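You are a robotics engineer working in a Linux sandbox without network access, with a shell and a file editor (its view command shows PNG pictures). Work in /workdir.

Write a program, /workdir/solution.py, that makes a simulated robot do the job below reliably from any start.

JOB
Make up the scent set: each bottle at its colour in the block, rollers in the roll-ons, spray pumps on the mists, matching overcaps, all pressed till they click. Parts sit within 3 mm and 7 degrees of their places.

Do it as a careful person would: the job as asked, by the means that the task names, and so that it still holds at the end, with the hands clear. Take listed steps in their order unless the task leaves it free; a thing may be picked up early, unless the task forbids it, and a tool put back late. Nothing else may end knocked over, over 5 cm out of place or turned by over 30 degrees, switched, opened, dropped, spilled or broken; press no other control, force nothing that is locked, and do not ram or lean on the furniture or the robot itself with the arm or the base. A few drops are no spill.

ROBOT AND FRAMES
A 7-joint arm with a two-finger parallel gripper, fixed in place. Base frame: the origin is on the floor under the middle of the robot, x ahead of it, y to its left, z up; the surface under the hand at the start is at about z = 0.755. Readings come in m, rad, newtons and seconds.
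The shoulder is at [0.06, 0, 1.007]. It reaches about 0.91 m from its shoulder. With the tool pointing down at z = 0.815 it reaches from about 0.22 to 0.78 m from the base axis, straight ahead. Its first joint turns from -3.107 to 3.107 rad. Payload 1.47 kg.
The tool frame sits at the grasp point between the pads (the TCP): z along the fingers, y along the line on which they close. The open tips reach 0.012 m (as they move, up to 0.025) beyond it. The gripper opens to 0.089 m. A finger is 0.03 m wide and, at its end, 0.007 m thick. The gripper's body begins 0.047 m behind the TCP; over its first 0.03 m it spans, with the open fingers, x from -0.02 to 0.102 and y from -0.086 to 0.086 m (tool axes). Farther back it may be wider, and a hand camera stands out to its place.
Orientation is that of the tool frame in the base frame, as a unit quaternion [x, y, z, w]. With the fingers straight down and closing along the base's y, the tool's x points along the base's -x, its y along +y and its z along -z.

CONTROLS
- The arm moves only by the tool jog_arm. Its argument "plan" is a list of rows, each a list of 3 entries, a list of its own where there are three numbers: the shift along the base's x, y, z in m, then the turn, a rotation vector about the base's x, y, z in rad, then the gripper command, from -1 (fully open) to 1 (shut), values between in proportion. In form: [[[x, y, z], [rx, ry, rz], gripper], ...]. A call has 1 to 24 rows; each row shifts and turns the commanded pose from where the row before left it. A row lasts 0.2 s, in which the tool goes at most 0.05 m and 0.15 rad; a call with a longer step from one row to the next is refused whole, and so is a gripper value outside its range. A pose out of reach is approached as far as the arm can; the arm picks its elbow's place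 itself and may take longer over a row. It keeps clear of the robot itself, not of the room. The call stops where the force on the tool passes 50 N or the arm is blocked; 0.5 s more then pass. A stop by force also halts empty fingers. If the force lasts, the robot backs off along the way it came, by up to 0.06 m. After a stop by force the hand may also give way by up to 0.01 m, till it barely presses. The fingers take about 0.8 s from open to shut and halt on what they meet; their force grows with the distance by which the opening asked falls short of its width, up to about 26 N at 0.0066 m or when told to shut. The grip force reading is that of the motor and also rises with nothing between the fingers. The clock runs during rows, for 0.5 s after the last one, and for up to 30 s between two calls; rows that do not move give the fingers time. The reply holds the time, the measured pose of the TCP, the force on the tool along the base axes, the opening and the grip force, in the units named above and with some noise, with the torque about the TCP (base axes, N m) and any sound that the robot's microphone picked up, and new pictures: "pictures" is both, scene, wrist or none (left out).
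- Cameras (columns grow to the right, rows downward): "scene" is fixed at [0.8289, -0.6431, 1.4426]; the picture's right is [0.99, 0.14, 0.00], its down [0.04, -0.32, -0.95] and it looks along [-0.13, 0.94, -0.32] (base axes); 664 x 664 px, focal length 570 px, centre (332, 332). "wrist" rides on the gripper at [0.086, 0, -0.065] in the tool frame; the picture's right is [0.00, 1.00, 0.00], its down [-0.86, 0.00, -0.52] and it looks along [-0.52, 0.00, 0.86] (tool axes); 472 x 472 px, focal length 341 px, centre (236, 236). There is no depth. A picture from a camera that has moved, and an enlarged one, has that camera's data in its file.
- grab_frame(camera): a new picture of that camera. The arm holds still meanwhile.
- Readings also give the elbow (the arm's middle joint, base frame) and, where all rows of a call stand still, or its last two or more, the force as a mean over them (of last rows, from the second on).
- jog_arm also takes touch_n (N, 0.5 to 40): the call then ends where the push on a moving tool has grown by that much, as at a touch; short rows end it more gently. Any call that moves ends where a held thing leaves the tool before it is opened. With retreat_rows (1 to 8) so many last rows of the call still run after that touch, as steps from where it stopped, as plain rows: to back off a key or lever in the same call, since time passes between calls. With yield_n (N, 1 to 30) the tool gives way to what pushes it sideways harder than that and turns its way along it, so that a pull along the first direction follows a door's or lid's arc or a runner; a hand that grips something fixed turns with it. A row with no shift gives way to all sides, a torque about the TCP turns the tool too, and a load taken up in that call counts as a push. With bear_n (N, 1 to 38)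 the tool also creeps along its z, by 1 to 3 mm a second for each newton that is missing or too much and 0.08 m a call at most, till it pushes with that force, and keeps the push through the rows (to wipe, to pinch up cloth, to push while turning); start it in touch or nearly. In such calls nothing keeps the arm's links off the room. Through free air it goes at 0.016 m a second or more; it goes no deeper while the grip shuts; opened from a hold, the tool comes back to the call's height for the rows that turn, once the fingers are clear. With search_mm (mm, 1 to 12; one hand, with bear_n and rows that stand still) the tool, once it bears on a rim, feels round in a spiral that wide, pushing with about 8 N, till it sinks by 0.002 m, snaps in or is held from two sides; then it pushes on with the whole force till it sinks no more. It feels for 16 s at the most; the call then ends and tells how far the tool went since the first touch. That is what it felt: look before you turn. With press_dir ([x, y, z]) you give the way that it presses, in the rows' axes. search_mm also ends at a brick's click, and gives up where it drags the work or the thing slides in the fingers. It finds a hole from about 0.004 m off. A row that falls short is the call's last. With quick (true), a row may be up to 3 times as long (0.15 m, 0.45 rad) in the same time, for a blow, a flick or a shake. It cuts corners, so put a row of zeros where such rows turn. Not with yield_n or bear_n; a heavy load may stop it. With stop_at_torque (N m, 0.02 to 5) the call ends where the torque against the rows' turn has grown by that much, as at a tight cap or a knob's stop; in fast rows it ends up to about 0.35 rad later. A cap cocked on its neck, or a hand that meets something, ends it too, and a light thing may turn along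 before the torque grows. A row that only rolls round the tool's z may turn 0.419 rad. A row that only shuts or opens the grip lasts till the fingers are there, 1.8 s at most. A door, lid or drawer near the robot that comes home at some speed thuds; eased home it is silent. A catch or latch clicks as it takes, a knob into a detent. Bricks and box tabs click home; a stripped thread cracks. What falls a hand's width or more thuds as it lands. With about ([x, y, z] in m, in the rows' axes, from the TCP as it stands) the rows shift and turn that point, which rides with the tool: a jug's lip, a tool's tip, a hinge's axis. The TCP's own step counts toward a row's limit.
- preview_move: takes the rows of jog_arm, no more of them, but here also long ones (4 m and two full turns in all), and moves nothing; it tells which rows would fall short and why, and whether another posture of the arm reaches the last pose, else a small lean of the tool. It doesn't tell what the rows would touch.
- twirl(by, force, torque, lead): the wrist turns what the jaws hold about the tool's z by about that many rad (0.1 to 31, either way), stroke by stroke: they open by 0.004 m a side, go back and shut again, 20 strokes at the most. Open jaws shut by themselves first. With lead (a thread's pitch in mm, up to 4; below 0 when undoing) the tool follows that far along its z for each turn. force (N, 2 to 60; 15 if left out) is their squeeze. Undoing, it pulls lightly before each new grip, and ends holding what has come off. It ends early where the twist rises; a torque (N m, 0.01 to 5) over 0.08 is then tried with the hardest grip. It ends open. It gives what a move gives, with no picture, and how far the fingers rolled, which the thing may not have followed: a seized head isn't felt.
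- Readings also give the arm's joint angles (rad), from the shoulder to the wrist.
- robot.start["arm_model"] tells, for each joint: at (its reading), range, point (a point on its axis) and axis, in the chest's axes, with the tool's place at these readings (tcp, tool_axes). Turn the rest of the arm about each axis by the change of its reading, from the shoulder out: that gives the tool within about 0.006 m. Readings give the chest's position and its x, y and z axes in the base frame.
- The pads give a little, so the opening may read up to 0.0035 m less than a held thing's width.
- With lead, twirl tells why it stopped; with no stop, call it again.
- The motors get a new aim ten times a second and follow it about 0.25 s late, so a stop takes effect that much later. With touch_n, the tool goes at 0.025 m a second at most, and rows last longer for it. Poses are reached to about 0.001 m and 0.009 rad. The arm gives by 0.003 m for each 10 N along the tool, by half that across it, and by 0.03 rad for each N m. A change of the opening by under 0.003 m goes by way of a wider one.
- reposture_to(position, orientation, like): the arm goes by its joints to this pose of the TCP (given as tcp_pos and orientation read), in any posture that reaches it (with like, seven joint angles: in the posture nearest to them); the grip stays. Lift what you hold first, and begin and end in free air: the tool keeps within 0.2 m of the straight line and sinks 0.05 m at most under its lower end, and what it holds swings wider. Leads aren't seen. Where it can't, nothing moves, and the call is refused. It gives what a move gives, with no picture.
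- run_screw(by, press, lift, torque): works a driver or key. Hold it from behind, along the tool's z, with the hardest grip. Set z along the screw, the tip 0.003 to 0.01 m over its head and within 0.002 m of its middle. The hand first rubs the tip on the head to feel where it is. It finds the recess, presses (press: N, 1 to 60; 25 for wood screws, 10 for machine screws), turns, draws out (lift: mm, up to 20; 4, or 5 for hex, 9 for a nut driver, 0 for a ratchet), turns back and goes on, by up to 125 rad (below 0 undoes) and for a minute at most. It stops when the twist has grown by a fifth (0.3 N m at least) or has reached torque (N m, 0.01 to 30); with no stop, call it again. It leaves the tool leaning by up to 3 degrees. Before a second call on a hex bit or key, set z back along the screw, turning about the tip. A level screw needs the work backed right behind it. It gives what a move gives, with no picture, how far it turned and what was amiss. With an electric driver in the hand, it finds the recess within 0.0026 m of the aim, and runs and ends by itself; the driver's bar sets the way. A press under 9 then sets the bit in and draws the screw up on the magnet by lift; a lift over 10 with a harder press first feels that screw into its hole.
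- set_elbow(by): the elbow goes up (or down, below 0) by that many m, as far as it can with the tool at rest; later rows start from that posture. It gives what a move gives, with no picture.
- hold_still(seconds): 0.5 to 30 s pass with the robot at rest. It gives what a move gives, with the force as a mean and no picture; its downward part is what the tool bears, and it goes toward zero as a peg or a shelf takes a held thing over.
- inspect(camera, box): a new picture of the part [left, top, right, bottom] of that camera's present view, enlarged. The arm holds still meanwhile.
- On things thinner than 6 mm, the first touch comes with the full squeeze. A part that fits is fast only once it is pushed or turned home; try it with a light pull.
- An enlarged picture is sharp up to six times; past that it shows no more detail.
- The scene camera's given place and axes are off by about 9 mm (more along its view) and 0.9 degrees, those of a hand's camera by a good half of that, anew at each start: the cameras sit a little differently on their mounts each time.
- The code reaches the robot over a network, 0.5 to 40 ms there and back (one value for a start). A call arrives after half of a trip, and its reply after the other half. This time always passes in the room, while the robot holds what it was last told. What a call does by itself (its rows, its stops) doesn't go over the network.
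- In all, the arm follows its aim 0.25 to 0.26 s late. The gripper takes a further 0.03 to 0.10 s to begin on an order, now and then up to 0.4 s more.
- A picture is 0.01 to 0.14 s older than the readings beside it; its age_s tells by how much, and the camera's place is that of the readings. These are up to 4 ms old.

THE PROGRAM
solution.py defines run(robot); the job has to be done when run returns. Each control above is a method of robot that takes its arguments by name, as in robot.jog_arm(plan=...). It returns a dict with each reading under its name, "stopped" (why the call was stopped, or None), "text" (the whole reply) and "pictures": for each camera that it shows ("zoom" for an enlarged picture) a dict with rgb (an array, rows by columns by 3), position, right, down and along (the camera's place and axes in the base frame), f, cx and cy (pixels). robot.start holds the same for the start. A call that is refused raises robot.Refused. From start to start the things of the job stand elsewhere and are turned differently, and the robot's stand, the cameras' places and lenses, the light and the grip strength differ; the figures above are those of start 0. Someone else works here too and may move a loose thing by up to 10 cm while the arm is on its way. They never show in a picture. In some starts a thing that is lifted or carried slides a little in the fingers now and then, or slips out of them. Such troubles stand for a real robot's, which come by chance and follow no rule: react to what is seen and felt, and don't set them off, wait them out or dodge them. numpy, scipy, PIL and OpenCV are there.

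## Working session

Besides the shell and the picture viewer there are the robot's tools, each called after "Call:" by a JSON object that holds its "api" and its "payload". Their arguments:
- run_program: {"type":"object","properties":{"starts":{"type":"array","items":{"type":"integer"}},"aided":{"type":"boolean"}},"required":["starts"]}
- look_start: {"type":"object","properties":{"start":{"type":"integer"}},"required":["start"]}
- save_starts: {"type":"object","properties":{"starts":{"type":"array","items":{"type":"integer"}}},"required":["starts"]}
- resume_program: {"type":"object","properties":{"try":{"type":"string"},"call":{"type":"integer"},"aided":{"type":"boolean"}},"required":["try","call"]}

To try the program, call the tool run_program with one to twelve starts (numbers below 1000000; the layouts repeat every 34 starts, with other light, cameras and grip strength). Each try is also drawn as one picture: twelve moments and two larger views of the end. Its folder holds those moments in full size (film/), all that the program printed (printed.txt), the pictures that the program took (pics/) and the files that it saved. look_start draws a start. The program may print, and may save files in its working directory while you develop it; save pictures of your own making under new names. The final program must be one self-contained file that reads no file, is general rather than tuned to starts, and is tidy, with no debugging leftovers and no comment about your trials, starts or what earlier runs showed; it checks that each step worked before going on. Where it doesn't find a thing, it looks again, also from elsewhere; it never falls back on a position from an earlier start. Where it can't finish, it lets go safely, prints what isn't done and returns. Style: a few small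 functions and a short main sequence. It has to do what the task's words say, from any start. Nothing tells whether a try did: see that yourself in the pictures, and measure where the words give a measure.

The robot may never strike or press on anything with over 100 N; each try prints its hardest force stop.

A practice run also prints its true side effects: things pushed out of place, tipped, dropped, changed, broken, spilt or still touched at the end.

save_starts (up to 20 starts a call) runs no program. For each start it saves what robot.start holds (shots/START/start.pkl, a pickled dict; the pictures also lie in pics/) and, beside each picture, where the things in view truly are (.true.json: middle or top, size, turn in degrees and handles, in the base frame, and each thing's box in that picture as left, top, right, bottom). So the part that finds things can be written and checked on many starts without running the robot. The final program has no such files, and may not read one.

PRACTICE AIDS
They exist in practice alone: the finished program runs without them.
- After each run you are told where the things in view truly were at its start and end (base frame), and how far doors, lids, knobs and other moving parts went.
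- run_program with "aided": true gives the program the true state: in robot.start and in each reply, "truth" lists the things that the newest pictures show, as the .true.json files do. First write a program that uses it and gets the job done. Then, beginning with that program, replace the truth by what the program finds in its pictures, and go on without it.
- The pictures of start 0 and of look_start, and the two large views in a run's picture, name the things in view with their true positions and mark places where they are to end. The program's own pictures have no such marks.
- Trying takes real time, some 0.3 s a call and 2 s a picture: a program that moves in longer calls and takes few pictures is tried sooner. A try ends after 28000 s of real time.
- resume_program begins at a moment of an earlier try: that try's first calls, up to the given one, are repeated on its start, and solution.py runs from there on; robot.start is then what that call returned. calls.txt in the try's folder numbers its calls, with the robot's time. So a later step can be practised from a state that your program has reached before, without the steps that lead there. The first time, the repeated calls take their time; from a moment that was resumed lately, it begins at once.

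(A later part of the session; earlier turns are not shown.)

Call:
{"api": "run_program", "payload": {"starts": [35,37,34,38,39,40,42,46,50,60,48,61], "aided": true}}

```text
start 35: the program ran to its end; ended at 1078 s after 681 calls; force stops 0; side effects: none; picture: runs/012_start35/film.png
truly, at the start (base frame, m): walnut scent block middle [0.279, 0.512, 0.768], turned -55.0 degrees; pink scent bottle middle [0.054, 0.698, 0.794], turned -165.0 degrees; blue scent bottle middle [0.189, 0.462, 0.785], turned -12.0 degrees; yellow scent bottle middle [0.135, 0.637, 0.794], turned 80.0 degrees; purple scent bottle middle [0.013, 0.648, 0.794], turned -110.0 degrees; green scent bottle middle [0.016, 0.802, 0.785], turned -10.0 degrees; roller ball plug middle [0.663, 0.167, 0.767], turned -42.0 degrees; spray pump middle [0.467, 0.176, 0.773], turned -138.0 degrees; roller ball plug middle [0.289, 0.325, 0.767], turned 123.0 degrees; spray pump middle [0.504, 0.165, 0.8], turned -49.0 degrees; roller ball plug middle [0.272, 0.374, 0.767], turned 161.0 degrees; pink overcap middle [0.485, 0.247, 0.78], turned 3.0 degrees; blue overcap middle [0.413, 0.387, 0.782], turned 129.0 degrees; yellow overcap middle [0.553, 0.206, 0.78], turned -49.0 degrees; purple overcap middle [0.455, 0.32, 0.782], turned -49.0 degrees; green overcap middle [0.543, 0.358, 0.771], turned 169.0 degrees
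truly, at the end (base frame, m): walnut scent block middle [0.278, 0.507, 0.768], turned -57.0 degrees; pink scent bottle middle [0.235, 0.598, 0.794], turned 177.0 degrees; blue scent bottle middle [0.261, 0.555, 0.794], turned 3.0 degrees; yellow scent bottle middle [0.289, 0.514, 0.794], turned 52.0 degrees; purple scent bottle middle [0.315, 0.472, 0.794], turned -101.0 degrees; green scent bottle middle [0.342, 0.43, 0.794], turned 35.0 degrees; spray pump middle [0.138, 0.506, 0.764], turned -17.0 degrees; pink overcap middle [0.235, 0.598, 0.829], turned 63.0 degrees; blue overcap middle [0.261, 0.555, 0.831], turned 159.0 degrees; yellow overcap middle [0.289, 0.514, 0.829], turned 13.0 degrees; purple overcap middle [0.455, 0.322, 0.782], turned -49.0 degrees; green overcap middle [0.342, 0.43, 0.829], turned -162.0 degrees; small funnel middle [0.343, 0.633, 0.78], turned -45.0 degrees; closure board middle [0.463, 0.264, 0.782], turned -49.0 degrees; kitchen scale middle [0.505, 0.576, 0.764], turned -45.0 degrees; lab beaker middle [0.587, 0.424, 0.802], turned -45.0 degrees
truly, parts that move: kitchen scale tare button slides from 0 (shut) to 2 (open) mm: -0 at the start, -0 to -0 on the way, -0 at the end; dropper teat slides from 0 (shut) to 2 (open) mm: -0 at the start, -0 to -0 on the way, -0 at the end
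Setback: a bottle did not go home.
Setback: a bottle did not go home.
Setback: the fingers met something on the way.
Setback: a move was refused: it found no way there; nothing moved.
Setback: a move was refused: it found no way there; nothing moved.
Setback: a move was refused: it found no way there; nothing moved.
Setback: a move was refused: it found no way there; nothing moved.
Setback: a move was refused: it found no way there; nothing moved.
Not done: the spray pump at the purple place.
Not done: the overcap at the purple place.

start 37: the program ran to its end; ended at 803 s after 521 calls; force stops 0; side effects: none; picture: runs/012_start37/film.png
truly, at the start (base frame, m): walnut scent block middle [0.282, 0.403, 0.768], turned -40.0 degrees; pink scent bottle middle [0.078, 0.724, 0.785], turned 24.0 degrees; blue scent bottle middle [0.111, 0.475, 0.794], turned -172.0 degrees; yellow scent bottle middle [0.153, 0.652, 0.785], turned 138.0 degrees; purple scent bottle middle [0.044, 0.497, 0.794], turned 75.0 degrees; green scent bottle middle [0.039, 0.589, 0.794], turned -50.0 degrees; roller ball plug middle [0.331, 0.195, 0.767], turned -144.0 degrees; spray pump middle [0.437, 0.127, 0.765], turned 3.0 degrees; roller ball plug middle [0.604, 0.048, 0.767], turned 176.0 degrees; spray pump middle [0.471, 0.057, 0.764], turned 56.0 degrees; roller ball plug middle [0.462, 0.198, 0.776], turned -91.0 degrees; pink overcap middle [0.56, 0.281, 0.771], turned -27.0 degrees; blue overcap middle [0.466, 0.346, 0.767], turned 136.0 degrees; yellow overcap middle [0.574, 0.15, 0.78], turned -45.0 degrees; purple overcap middle [0.509, 0.332, 0.773], turned 67.0 degrees; green overcap middle [0.484, 0.265, 0.78], turned -138.0 degrees
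truly, at the end (base frame, m): walnut scent block middle [0.282, 0.401, 0.768], turned -41.0 degrees; pink scent bottle middle [0.215, 0.476, 0.794], turned 55.0 degrees; blue scent bottle middle [0.252, 0.443, 0.794], turned 158.0 degrees; yellow scent bottle middle [0.29, 0.41, 0.794], turned -174.0 degrees; purple scent bottle middle [0.328, 0.377, 0.794], turned 45.0 degrees; pink overcap middle [0.215, 0.476, 0.829], turned 33.0 degrees; blue overcap middle [0.252, 0.443, 0.831], turned -74.0 degrees; yellow overcap middle [0.29, 0.41, 0.829], turned 45.0 degrees; purple overcap middle [0.328, 0.377, 0.831], turned -158.0 degrees; small funnel middle [0.343, 0.562, 0.78], turned -45.0 degrees; kitchen scale tare button middle [0.483, 0.406, 0.774], slid to -0.0 (shut 0.0, open 0.002); empty spare bottle middle [0.28, 0.675, 0.79], turned 115.0 degrees; empty spare bottle middle [0.221, 0.675, 0.79], turned -5.0 degrees; bottle rack middle [0.251, 0.675, 0.766], turned -45.0 degrees; scent bottle board middle [0.059, 0.567, 0.762], turned -40.0 degrees; kitchen scale middle [0.505, 0.506, 0.764], turned -45.0 degrees
truly, parts that move: kitchen scale tare button slides from 0 (shut) to 2 (open) mm: -0 at the start, -0 to -0 on the way, -0 at the end
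Setback: a bottle did not go home.
Setback: a bottle has moved.

start 34: the program ran to its end; ended at 1501 s after 1106 calls; force stops 0; side effects: none; picture: runs/012_start34/film.png
truly, at the start (base frame, m): walnut scent block middle [0.376, 0.459, 0.768], turned -39.0 degrees; pink scent bottle middle [0.132, 0.656, 0.794], turned 108.0 degrees; blue scent bottle middle [0.222, 0.436, 0.785], turned 60.0 degrees; yellow scent bottle middle [0.235, 0.706, 0.794], turned 112.0 degrees; purple scent bottle middle [0.182, 0.488, 0.785], turned 106.0 degrees; green scent bottle middle [0.024, 0.643, 0.785], turned -49.0 degrees; roller ball plug middle [0.346, 0.331, 0.767], turned -105.0 degrees; spray pump middle [0.528, 0.11, 0.764], turned 17.0 degrees; roller ball plug middle [0.717, 0.279, 0.762], turned 3.0 degrees; spray pump middle [0.622, 0.082, 0.765], turned -69.0 degrees; roller ball plug middle [0.509, 0.454, 0.767], turned -120.0 degrees; pink overcap middle [0.629, 0.196, 0.78], turned 63.0 degrees; blue overcap middle [0.554, 0.316, 0.782], turned -130.0 degrees; yellow overcap middle [0.679, 0.164, 0.78], turned -44.0 degrees; purple overcap middle [0.624, 0.321, 0.773], turned 73.0 degrees; green overcap middle [0.573, 0.243, 0.78], turned -49.0 degrees
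truly, at the end (base frame, m): walnut scent block middle [0.376, 0.458, 0.768], turned -39.0 degrees; blue scent bottle middle [0.345, 0.499, 0.794], turned 105.0 degrees; yellow scent bottle middle [0.384, 0.468, 0.794], turned 96.0 degrees; purple scent bottle middle [0.422, 0.436, 0.794], turned 137.0 degrees; green scent bottle middle [0.461, 0.404, 0.794], turned -36.0 degrees; roller ball plug middle [0.461, 0.404, 0.828], turned 86.0 degrees; spray pump middle [0.528, 0.11, 0.764], turned 17.0 degrees; roller ball plug middle [0.717, 0.279, 0.762], turned 3.0 degrees; spray pump middle [0.622, 0.082, 0.765], turned -69.0 degrees; pink overcap middle [0.629, 0.196, 0.78], turned 63.0 degrees; blue overcap middle [0.554, 0.316, 0.782], turned -130.0 degrees; yellow overcap middle [0.679, 0.164, 0.78], turned -44.0 degrees; purple overcap middle [0.624, 0.321, 0.773], turned 73.0 degrees; green overcap middle [0.573, 0.243, 0.78], turned -49.0 degrees; kitchen scale middle [0.611, 0.541, 0.764], turned -45.0 degrees; kitchen scale tare button middle [0.59, 0.441, 0.774], slid to -0.0 (shut 0.0, open 0.002)
truly, parts that move: kitchen scale tare button slides from 0 (shut) to 2 (open) mm: -0 at the start, -0 to -0 on the way, -0 at the end
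Setback: a roller is no longer where it was.
Setback: no roller was found.
Setback: a move was refused: it found no way there; nothing moved.
Setback: a move was refused: it found no way there; nothing moved.
GUARD stop

start 38: the program ran to its end; ended at 1314 s after 896 calls; force stops 0; side effects: none; picture: runs/012_start38/film.png
truly, at the start (base frame, m): walnut scent block middle [0.435, 0.391, 0.768], turned -22.0 degrees; pink scent bottle middle [0.278, 0.629, 0.794], turned -112.0 degrees; blue scent bottle middle [0.22, 0.448, 0.785], turned -142.0 degrees; yellow scent bottle middle [0.325, 0.536, 0.794], turned -85.0 degrees; purple scent bottle middle [0.155, 0.518, 0.785], turned -63.0 degrees; green scent bottle middle [0.12, 0.671, 0.785], turned -134.0 degrees; roller ball plug middle [0.752, 0.248, 0.762], turned -74.0 degrees; spray pump middle [0.607, 0.135, 0.773], turned 143.0 degrees; roller ball plug middle [0.628, 0.03, 0.767], turned -90.0 degrees; spray pump middle [0.723, 0.06, 0.773], turned 133.0 degrees; roller ball plug middle [0.861, 0.019, 0.767], turned 21.0 degrees; pink overcap middle [0.708, 0.111, 0.78], turned -87.0 degrees; blue overcap middle [0.614, 0.319, 0.767], turned 177.0 degrees; yellow overcap middle [0.788, 0.123, 0.78], turned 16.0 degrees; purple overcap middle [0.683, 0.285, 0.773], turned 165.0 degrees; green overcap middle [0.636, 0.217, 0.78], turned 31.0 degrees
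truly, at the end (base frame, m): walnut scent block middle [0.435, 0.389, 0.768], turned -24.0 degrees; pink scent bottle middle [0.348, 0.441, 0.794], turned -128.0 degrees; blue scent bottle middle [0.394, 0.42, 0.794], turned 149.0 degrees; yellow scent bottle middle [0.439, 0.4, 0.794], turned -100.0 degrees; purple scent bottle middle [0.486, 0.38, 0.794], turned -139.0 degrees; green scent bottle middle [0.531, 0.36, 0.794], turned 138.0 degrees; pink overcap middle [0.348, 0.441, 0.829], turned -44.0 degrees; blue overcap middle [0.394, 0.42, 0.831], turned 134.0 degrees; yellow overcap middle [0.439, 0.4, 0.829], turned 15.0 degrees; purple overcap middle [0.486, 0.38, 0.831], turned 135.0 degrees; green overcap middle [0.531, 0.36, 0.829], turned 32.0 degrees; small funnel middle [0.52, 0.527, 0.78], turned -45.0 degrees; scent bottle board middle [0.254, 0.566, 0.762], turned -45.0 degrees; empty spare bottle middle [0.398, 0.64, 0.79], turned -5.0 degrees; empty spare bottle middle [0.457, 0.64, 0.79], turned 115.0 degrees; bottle rack middle [0.428, 0.64, 0.766], turned -45.0 degrees
Setback: a move was refused: it found no way there; nothing moved.
Setback: a move was refused: it found no way there; nothing moved.
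Setback: the fingers did not close on the part.
Setback: a overcap did not go in.
Setback: a move was refused: it found no way there; nothing moved.

start 39: the program ran to its end; ended at 1113 s after 740 calls; force stops 0; side effects: none; picture: runs/012_start39/film.png
truly, at the start (base frame, m): walnut scent block middle [0.426, 0.51, 0.768], turned -41.0 degrees; pink scent bottle middle [0.285, 0.787, 0.767], turned 149.0 degrees; blue scent bottle middle [0.255, 0.537, 0.785], turned -134.0 degrees; yellow scent bottle middle [0.278, 0.672, 0.794], turned -44.0 degrees; purple scent bottle middle [0.168, 0.628, 0.767], turned -43.0 degrees; green scent bottle middle [0.198, 0.588, 0.785], turned 121.0 degrees; roller ball plug middle [0.38, 0.425, 0.767], turned -25.0 degrees; spray pump middle [0.62, 0.251, 0.773], turned 48.0 degrees; roller ball plug middle [0.703, 0.109, 0.767], turned 76.0 degrees; spray pump middle [0.649, 0.16, 0.779], turned -29.0 degrees; roller ball plug middle [0.46, 0.282, 0.767], turned 42.0 degrees; pink overcap middle [0.685, 0.253, 0.78], turned -45.0 degrees; blue overcap middle [0.57, 0.387, 0.782], turned -13.0 degrees; yellow overcap middle [0.695, 0.207, 0.78], turned -61.0 degrees; purple overcap middle [0.646, 0.409, 0.773], turned -61.0 degrees; green overcap middle [0.691, 0.352, 0.771], turned -172.0 degrees
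truly, at the end (base frame, m): walnut scent block middle [0.426, 0.51, 0.768], turned -41.0 degrees; pink scent bottle middle [0.358, 0.586, 0.794], turned 61.0 degrees; blue scent bottle middle [0.395, 0.552, 0.794], turned -150.0 degrees; yellow scent bottle middle [0.434, 0.519, 0.794], turned 46.0 degrees; purple scent bottle middle [0.471, 0.487, 0.794], turned 162.0 degrees; green scent bottle middle [0.509, 0.454, 0.794], turned 91.0 degrees; pink overcap middle [0.358, 0.586, 0.829], turned 15.0 degrees; blue overcap middle [0.395, 0.552, 0.831], turned 32.0 degrees; yellow overcap middle [0.434, 0.519, 0.829], turned -31.0 degrees; purple overcap middle [0.471, 0.487, 0.831], turned -106.0 degrees; green overcap middle [0.509, 0.454, 0.829], turned 144.0 degrees; small funnel middle [0.484, 0.633, 0.78], turned -45.0 degrees; empty spare bottle middle [0.365, 0.749, 0.79], turned -6.0 degrees; empty spare bottle middle [0.424, 0.747, 0.79], turned 114.0 degrees; bottle rack middle [0.394, 0.748, 0.766], turned -46.0 degrees; empty spare bottle middle [0.336, 0.779, 0.79], turned -46.0 degrees
truly, parts that move: kitchen scale tare button slides from 0 (shut) to 2 (open) mm: -0 at the start, -0 to -0 on the way, -0 at the end; dropper teat slides from 0 (shut) to 2 (open) mm: -0 at the start, -0 to -0 on the way, -0 at the end
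Setback: the fingers met something on the way.
Setback: the fingers met something on the way.
Setback: the fingers met something on the way.
Setback: the fingers met something on the way.
Setback: the fingers met something on the way.
Setback: the fingers met something on the way.
Setback: a spray pump is no longer where it was.
Setback: the fingers met something on the way.

start 40: the program ran to its end; ended at 1501 s after 854 calls; force stops 0; side effects: scent citrus cap is still touched; picture: runs/012_start40/film.png
truly, at the start (base frame, m): walnut scent block middle [0.424, 0.448, 0.768], turned -40.0 degrees; pink scent bottle middle [0.261, 0.747, 0.767], turned -45.0 degrees; blue scent bottle middle [0.27, 0.444, 0.785], turned 170.0 degrees; yellow scent bottle middle [0.284, 0.619, 0.794], turned -45.0 degrees; purple scent bottle middle [0.122, 0.586, 0.767], turned 133.0 degrees; green scent bottle middle [0.111, 0.687, 0.767], turned -136.0 degrees; roller ball plug middle [0.537, 0.223, 0.767], turned -18.0 degrees; spray pump middle [0.605, 0.14, 0.764], turned -43.0 degrees; roller ball plug middle [0.496, 0.511, 0.767], turned -143.0 degrees; spray pump middle [0.638, 0.106, 0.764], turned -5.0 degrees; roller ball plug middle [0.445, 0.287, 0.767], turned 176.0 degrees; pink overcap middle [0.716, 0.221, 0.78], turned -45.0 degrees; blue overcap middle [0.674, 0.359, 0.773], turned -167.0 degrees; yellow overcap middle [0.826, 0.172, 0.767], turned -94.0 degrees; purple overcap middle [0.645, 0.291, 0.782], turned -45.0 degrees; green overcap middle [0.749, 0.264, 0.771], turned 141.0 degrees
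truly, at the end (base frame, m): walnut scent block middle [0.423, 0.447, 0.768], turned -40.0 degrees; blue scent bottle middle [0.393, 0.489, 0.794], turned -146.0 degrees; yellow scent bottle middle [0.431, 0.457, 0.794], turned -78.0 degrees; purple scent bottle middle [0.47, 0.425, 0.794], turned -81.0 degrees; green scent bottle middle [0.508, 0.393, 0.794], turned 174.0 degrees; roller ball plug middle [0.431, 0.457, 0.828], turned -177.0 degrees; pink overcap middle [0.354, 0.52, 0.829], turned 45.0 degrees; blue overcap middle [0.393, 0.489, 0.831], turned -76.0 degrees; yellow overcap middle [0.467, 0.284, 0.926], turned 165.0 degrees; purple overcap middle [0.47, 0.425, 0.831], turned -60.0 degrees; green overcap middle [0.508, 0.393, 0.829], turned 111.0 degrees; closure board middle [0.658, 0.233, 0.782], turned -45.0 degrees; kitchen scale tare button middle [0.66, 0.441, 0.774], slid to -0.0 (shut 0.0, open 0.002); lab beaker middle [0.764, 0.389, 0.802], turned -45.0 degrees; small funnel middle [0.52, 0.598, 0.78], turned -45.0 degrees; kitchen scale middle [0.682, 0.541, 0.764], turned -45.0 degrees
truly, parts that move: kitchen scale tare button slides from 0 (shut) to 2 (open) mm: -0 at the start, -0 to -0 on the way, -0 at the end
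Setback: a overcap did not go in.
Setback: a overcap did not go in.
Setback: a overcap did not go in.
Setback: a overcap did not go in.
Setback: a overcap is no longer where it was.
Setback: a overcap did not go in.
GUARD stop

start 42: the program ran to its end; ended at 822 s after 533 calls; force stops 0; side effects: none; picture: runs/012_start42/film.png
truly, at the start (base frame, m): walnut scent block middle [0.394, 0.374, 0.768], turned -47.0 degrees; pink scent bottle middle [0.162, 0.682, 0.794], turned 31.0 degrees; blue scent bottle middle [0.262, 0.378, 0.785], turned -143.0 degrees; yellow scent bottle middle [0.196, 0.594, 0.794], turned -94.0 degrees; purple scent bottle middle [0.07, 0.566, 0.785], turned -130.0 degrees; green scent bottle middle [0.025, 0.637, 0.785], turned -80.0 degrees; roller ball plug middle [0.388, 0.499, 0.767], turned -146.0 degrees; spray pump middle [0.6, 0.105, 0.8], turned -45.0 degrees; roller ball plug middle [0.646, -0.011, 0.767], turned -134.0 degrees; spray pump middle [0.624, 0.03, 0.765], turned -71.0 degrees; roller ball plug middle [0.5, 0.365, 0.767], turned -126.0 degrees; pink overcap middle [0.679, 0.195, 0.767], turned 126.0 degrees; blue overcap middle [0.571, 0.312, 0.773], turned 138.0 degrees; yellow overcap middle [0.711, 0.107, 0.78], turned 10.0 degrees; purple overcap middle [0.629, 0.284, 0.773], turned 3.0 degrees; green overcap middle [0.597, 0.162, 0.78], turned 97.0 degrees
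truly, at the end (base frame, m): walnut scent block middle [0.394, 0.373, 0.768], turned -47.0 degrees; pink scent bottle middle [0.334, 0.455, 0.794], turned 16.0 degrees; blue scent bottle middle [0.369, 0.418, 0.794], turned -95.0 degrees; yellow scent bottle middle [0.403, 0.381, 0.794], turned -123.0 degrees; purple scent bottle middle [0.437, 0.344, 0.794], turned 126.0 degrees; green scent bottle middle [0.471, 0.309, 0.794], turned 159.0 degrees; pink overcap middle [0.334, 0.455, 0.829], turned 104.0 degrees; blue overcap middle [0.369, 0.418, 0.831], turned -162.0 degrees; yellow overcap middle [0.403, 0.381, 0.829], turned 100.0 degrees; purple overcap middle [0.437, 0.344, 0.831], turned 78.0 degrees; green overcap middle [0.471, 0.309, 0.829], turned 97.0 degrees; small funnel middle [0.449, 0.527, 0.78], turned -45.0 degrees; empty spare bottle middle [0.328, 0.64, 0.79], turned -5.0 degrees; empty spare bottle middle [0.386, 0.64, 0.79], turned 115.0 degrees; bottle rack middle [0.357, 0.64, 0.766], turned -45.0 degrees; scent bottle board middle [0.189, 0.601, 0.762], turned -44.0 degrees
Setback: the fingers met something on the way.

start 46: the program ran to its end; ended at 891 s after 564 calls; force stops 0; side effects: none; picture: runs/012_start46/film.png
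truly, at the start (base frame, m): walnut scent block middle [0.396, 0.396, 0.768], turned -45.0 degrees; pink scent bottle middle [0.18, 0.699, 0.785], turned -22.0 degrees; blue scent bottle middle [0.125, 0.478, 0.785], turned -130.0 degrees; yellow scent bottle middle [0.276, 0.613, 0.775], turned -27.0 degrees; purple scent bottle middle [0.059, 0.555, 0.767], turned -42.0 degrees; green scent bottle middle [0.06, 0.639, 0.785], turned -53.0 degrees; roller ball plug middle [0.363, 0.233, 0.767], turned 127.0 degrees; spray pump middle [0.52, 0.087, 0.773], turned -140.0 degrees; roller ball plug middle [0.557, 0.266, 0.767], turned 20.0 degrees; spray pump middle [0.591, -0.024, 0.764], turned -84.0 degrees; roller ball plug middle [0.51, 0.375, 0.767], turned -50.0 degrees; pink overcap middle [0.576, 0.103, 0.78], turned 83.0 degrees; blue overcap middle [0.496, 0.224, 0.782], turned -43.0 degrees; yellow overcap middle [0.666, 0.102, 0.78], turned -57.0 degrees; purple overcap middle [0.533, 0.189, 0.782], turned -43.0 degrees; green overcap middle [0.631, 0.266, 0.771], turned -144.0 degrees
truly, at the end (base frame, m): walnut scent block middle [0.395, 0.392, 0.768], turned -44.0 degrees; pink scent bottle middle [0.332, 0.47, 0.794], turned -4.0 degrees; blue scent bottle middle [0.368, 0.435, 0.794], turned -151.0 degrees; yellow scent bottle middle [0.404, 0.401, 0.794], turned 27.0 degrees; purple scent bottle middle [0.44, 0.367, 0.794], turned 13.0 degrees; green scent bottle middle [0.476, 0.332, 0.794], turned -97.0 degrees; pink overcap middle [0.332, 0.47, 0.829], turned 129.0 degrees; blue overcap middle [0.368, 0.435, 0.831], turned 48.0 degrees; yellow overcap middle [0.404, 0.401, 0.829], turned 32.0 degrees; purple overcap middle [0.44,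 0.367, 0.831], turned -39.0 degrees; green overcap middle [0.476, 0.332, 0.829], turned 171.0 degrees; kitchen scale tare button middle [0.59, 0.371, 0.774], slid to -0.0 (shut 0.0, open 0.002); kitchen scale middle [0.611, 0.47, 0.764], turned -45.0 degrees; small funnel middle [0.449, 0.527, 0.78], turned -45.0 degrees; lab beaker middle [0.693, 0.318, 0.802], turned -45.0 degrees; closure board middle [0.547, 0.132, 0.782], turned -43.0 degrees
truly, parts that move: kitchen scale tare button slides from 0 (shut) to 2 (open) mm: -0 at the start, -0 to -0 on the way, -0 at the end
Setback: a bottle did not go home.

start 50: the program ran to its end; ended at 1502 s after 917 calls; force stops 0; side effects: none; picture: runs/012_start50/film.png
truly, at the start (base frame, m): walnut scent block middle [0.394, 0.346, 0.768], turned -55.0 degrees; pink scent bottle middle [0.244, 0.598, 0.767], turned -37.0 degrees; blue scent bottle middle [0.184, 0.368, 0.767], turned 166.0 degrees; yellow scent bottle middle [0.288, 0.545, 0.78], turned 115.0 degrees; purple scent bottle middle [0.181, 0.483, 0.794], turned -141.0 degrees; green scent bottle middle [0.072, 0.613, 0.785], turned 106.0 degrees; roller ball plug middle [0.573, -0.022, 0.767], turned -119.0 degrees; spray pump middle [0.616, 0.036, 0.773], turned 175.0 degrees; roller ball plug middle [0.73, -0.007, 0.767], turned 123.0 degrees; spray pump middle [0.587, -0.071, 0.764], turned -11.0 degrees; roller ball plug middle [0.322, 0.219, 0.767], turned 117.0 degrees; pink overcap middle [0.645, 0.079, 0.78], turned -45.0 degrees; blue overcap middle [0.55, 0.194, 0.782], turned -8.0 degrees; yellow overcap middle [0.702, 0.094, 0.771], turned 168.0 degrees; purple overcap middle [0.595, 0.168, 0.782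], turned 180.0 degrees; green overcap middle [0.609, 0.115, 0.78], turned -45.0 degrees
truly, at the end (base frame, m): walnut scent block middle [0.393, 0.346, 0.768], turned -56.0 degrees; pink scent bottle middle [0.347, 0.435, 0.794], turned -118.0 degrees; blue scent bottle middle [0.375, 0.394, 0.794], turned 69.0 degrees; yellow scent bottle middle [0.288, 0.545, 0.779], turned 117.0 degrees; purple scent bottle middle [0.432, 0.312, 0.794], turned -171.0 degrees; green scent bottle middle [0.459, 0.269, 0.794], turned 107.0 degrees; spray pump middle [0.631, 0.038, 0.773], turned 177.0 degrees; roller ball plug middle [0.459, 0.269, 0.828], turned 153.0 degrees; pink overcap middle [0.347, 0.435, 0.829], turned 6.0 degrees; blue overcap middle [0.375, 0.394, 0.831], turned 25.0 degrees; yellow overcap middle [0.704, 0.096, 0.771], turned 169.0 degrees; purple overcap middle [0.599, 0.168, 0.782], turned -179.0 degrees; green overcap middle [0.616, 0.116, 0.78], turned -43.0 degrees; closure board middle [0.594, 0.092, 0.782], turned -43.0 degrees; lab beaker middle [0.693, 0.248, 0.802], turned -45.0 degrees; white stir bar middle [0.774, 0.152, 0.767], turned -15.0 degrees
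Setback: the fingers met something on the way.
Setback: the fingers met something on the way.
Setback: the fingers met something on the way.
Setback: the fingers met something on the way.
Setback: the fingers met something on the way.
Setback: the fingers met something on the way.
Setback: the fingers met something on the way.
Setback: a roller did not go in.
Setback: no place to lay the part down was found.
Setback: no place to lay the part down was found.
Setback: no place to lay the part down was found.
Setback: no place to lay the part down was found.
Setback: a roller is no longer where it was.
Setback: the fingers did not close on the part.
Setback: the fingers met something on the way.
Setback: the fingers met something on the way.
Setback: the fingers met something on the way.
Setback: the fingers met something on the way.
Setback: the fingers met something on the way.
Setback: the fingers met something on the way.
Setback: a overcap has moved.
GUARD stop

start 60: the program ran to its end; ended at 1506 s after 976 calls; force stops 0; side effects: none; picture: runs/012_start60/film.png
truly, at the start (base frame, m): walnut scent block middle [0.321, 0.478, 0.768], turned -36.0 degrees; pink scent bottle middle [0.115, 0.772, 0.785], turned -21.0 degrees; blue scent bottle middle [0.092, 0.506, 0.767], turned -38.0 degrees; yellow scent bottle middle [0.233, 0.665, 0.776], turned -60.0 degrees; purple scent bottle middle [-0.009, 0.599, 0.785], turned 43.0 degrees; green scent bottle middle [0.054, 0.807, 0.785], turned 100.0 degrees; roller ball plug middle [0.48, 0.384, 0.767], turned -48.0 degrees; spray pump middle [0.521, 0.2, 0.773], turned -19.0 degrees; roller ball plug middle [0.196, 0.479, 0.767], turned -12.0 degrees; spray pump middle [0.496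, 0.098, 0.764], turned -64.0 degrees; roller ball plug middle [0.402, 0.275, 0.776], turned 116.0 degrees; pink overcap middle [0.601, 0.279, 0.767], turned -48.0 degrees; blue overcap middle [0.469, 0.32, 0.782], turned -46.0 degrees; yellow overcap middle [0.581, 0.182, 0.78], turned -132.0 degrees; purple overcap middle [0.504, 0.285, 0.782], turned -46.0 degrees; green overcap middle [0.539, 0.249, 0.78], turned -46.0 degrees
truly, at the end (base frame, m): walnut scent block middle [0.32, 0.476, 0.768], turned -36.0 degrees; pink scent bottle middle [0.247, 0.545, 0.794], turned 16.0 degrees; blue scent bottle middle [0.287, 0.515, 0.794], turned 137.0 degrees; yellow scent bottle middle [0.327, 0.485, 0.794], turned -44.0 degrees; purple scent bottle middle [0.367, 0.456, 0.794], turned 14.0 degrees; green scent bottle middle [0.407, 0.426, 0.794], turned -7.0 degrees; roller ball plug middle [0.407, 0.426, 0.828], turned -48.0 degrees; spray pump middle [0.526, 0.2, 0.773], turned -14.0 degrees; roller ball plug middle [0.327, 0.485, 0.828], turned -25.0 degrees; spray pump middle [0.287, 0.515, 0.806], turned 141.0 degrees; roller ball plug middle [0.247, 0.545, 0.828], turned 148.0 degrees; pink overcap middle [0.601, 0.279, 0.767], turned -48.0 degrees; blue overcap middle [0.472, 0.317, 0.782], turned -45.0 degrees; yellow overcap middle [0.594, 0.174, 0.78], turned -131.0 degrees; purple overcap middle [0.507, 0.281, 0.782], turned -45.0 degrees; green overcap middle [0.543, 0.245, 0.78], turned -45.0 degrees
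truly, parts that move: dropper teat slides from 0 (shut) to 2 (open) mm: -0 at the start, -0 to -0 on the way, -0 at the end
Setback: a bottle did not go in.
Setback: the fingers met something on the way.
Setback: no bottle was found.
Setback: no bottle was found.
Setback: the fingers met something on the way.
Setback: the part slipped out of the fingers.
Setback: the fingers did not close on the part.
Setback: the fingers did not close on the part.
Setback: the fingers did not close on the part.
Setback: the fingers met something on the way.
Setback: the fingers met something on the way.
Setback: the fingers met something on the way.
GUARD stop

start 48: the program ran to its end; ended at 953 s after 611 calls; force stops 0; side effects: none; picture: runs/012_start48/film.png
truly, at the start (base frame, m): walnut scent block middle [0.367, 0.434, 0.768], turned 99.0 degrees; pink scent bottle middle [0.172, 0.671, 0.794], turned 19.0 degrees; blue scent bottle middle [0.188, 0.492, 0.785], turned -64.0 degrees; yellow scent bottle middle [0.22, 0.638, 0.794], turned 85.0 degrees; purple scent bottle middle [0.101, 0.581, 0.785], turned 10.0 degrees; green scent bottle middle [0.059, 0.672, 0.785], turned 143.0 degrees; roller ball plug middle [0.558, 0.223, 0.776], turned -9.0 degrees; spray pump middle [0.542, 0.112, 0.764], turned 173.0 degrees; roller ball plug middle [0.445, 0.23, 0.767], turned -107.0 degrees; spray pump middle [0.616, 0.086, 0.764], turned 80.0 degrees; roller ball plug middle [0.72, 0.102, 0.767], turned -112.0 degrees; pink overcap middle [0.645, 0.221, 0.78], turned -45.0 degrees; blue overcap middle [0.561, 0.388, 0.773], turned 88.0 degrees; yellow overcap middle [0.68, 0.186, 0.78], turned -45.0 degrees; purple overcap middle [0.607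, 0.346, 0.767], turned 135.0 degrees; green overcap middle [0.609, 0.256, 0.78], turned -45.0 degrees
truly, at the end (base frame, m): walnut scent block middle [0.368, 0.432, 0.768], turned 99.0 degrees; pink scent bottle middle [0.372, 0.332, 0.794], turned -9.0 degrees; blue scent bottle middle [0.364, 0.38, 0.794], turned -82.0 degrees; yellow scent bottle middle [0.357, 0.43, 0.794], turned 22.0 degrees; purple scent bottle middle [0.348, 0.48, 0.794], turned -19.0 degrees; green scent bottle middle [0.34, 0.529, 0.794], turned 112.0 degrees; pink overcap middle [0.372, 0.332, 0.829], turned 16.0 degrees; blue overcap middle [0.364, 0.38, 0.831], turned 104.0 degrees; yellow overcap middle [0.357, 0.43, 0.829], turned 0.0 degrees; purple overcap middle [0.348, 0.48, 0.831], turned -167.0 degrees; green overcap middle [0.34, 0.529, 0.829], turned -15.0 degrees; small funnel middle [0.449, 0.598, 0.78], turned -45.0 degrees; empty spare bottle middle [0.386, 0.711, 0.79], turned 115.0 degrees; empty spare bottle middle [0.328, 0.711, 0.79], turned -5.0 degrees; kitchen scale tare button middle [0.59, 0.441, 0.774], slid to -0.0 (shut 0.0, open 0.002); scent bottle board middle [0.206, 0.627, 0.762], turned -45.0 degrees
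truly, parts that move: kitchen scale tare button slides from 0 (shut) to 2 (open) mm: -0 at the start, -0 to -0 on the way, -0 at the end
Setback: the fingers met something on the way.
Setback: the fingers met something on the way.
Setback: the fingers met something on the way.
Setback: the fingers met something on the way.
Setback: the fingers did not close on the part.

start 61: the program ran to its end; ended at 807 s after 542 calls; force stops 0; side effects: none; picture: runs/012_start61/film.png
truly, at the start (base frame, m): walnut scent block middle [0.29, 0.484, 0.768], turned -36.0 degrees; pink scent bottle middle [0.071, 0.767, 0.794], turned 102.0 degrees; blue scent bottle middle [0.153, 0.565, 0.777], turned 134.0 degrees; yellow scent bottle middle [0.096, 0.694, 0.794], turned -166.0 degrees; purple scent bottle middle [-0.03, 0.621, 0.785], turned -55.0 degrees; green scent bottle middle [-0.018, 0.694, 0.794], turned -25.0 degrees; roller ball plug middle [0.616, 0.246, 0.767], turned -17.0 degrees; spray pump middle [0.447, 0.159, 0.764], turned -99.0 degrees; roller ball plug middle [0.284, 0.309, 0.767], turned 151.0 degrees; spray pump middle [0.495, 0.122, 0.764], turned 141.0 degrees; roller ball plug middle [0.341, 0.249, 0.767], turned -153.0 degrees; pink overcap middle [0.533, 0.355, 0.771], turned 95.0 degrees; blue overcap middle [0.414, 0.357, 0.782], turned -42.0 degrees; yellow overcap middle [0.559, 0.196, 0.78], turned 109.0 degrees; purple overcap middle [0.498, 0.392, 0.773], turned 6.0 degrees; green overcap middle [0.477, 0.281, 0.78], turned 89.0 degrees
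truly, at the end (base frame, m): walnut scent block middle [0.29, 0.485, 0.768], turned -36.0 degrees; pink scent bottle middle [0.217, 0.554, 0.794], turned 179.0 degrees; blue scent bottle middle [0.257, 0.524, 0.794], turned 75.0 degrees; yellow scent bottle middle [0.297, 0.495, 0.794], turned 166.0 degrees; purple scent bottle middle [0.338, 0.465, 0.794], turned -39.0 degrees; green scent bottle middle [0.378, 0.436, 0.794], turned -53.0 degrees; pink overcap middle [0.217, 0.554, 0.829], turned -160.0 degrees; blue overcap middle [0.257, 0.524, 0.831], turned 19.0 degrees; yellow overcap middle [0.297, 0.495, 0.829], turned -146.0 degrees; purple overcap middle [0.338, 0.465, 0.831], turned 126.0 degrees; green overcap middle [0.378, 0.436, 0.829], turned 59.0 degrees; small funnel middle [0.343, 0.633, 0.78], turned -45.0 degrees; empty spare bottle middle [0.221, 0.746, 0.79], turned -5.0 degrees; empty spare bottle middle [0.28, 0.746, 0.79], turned 115.0 degrees; bottle rack middle [0.251, 0.746, 0.766], turned -45.0 degrees; scent bottle board middle [0.077, 0.691, 0.762], turned -45.0 degrees
Setback: the fingers met something on the way.
Setback: the fingers met something on the way.
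```

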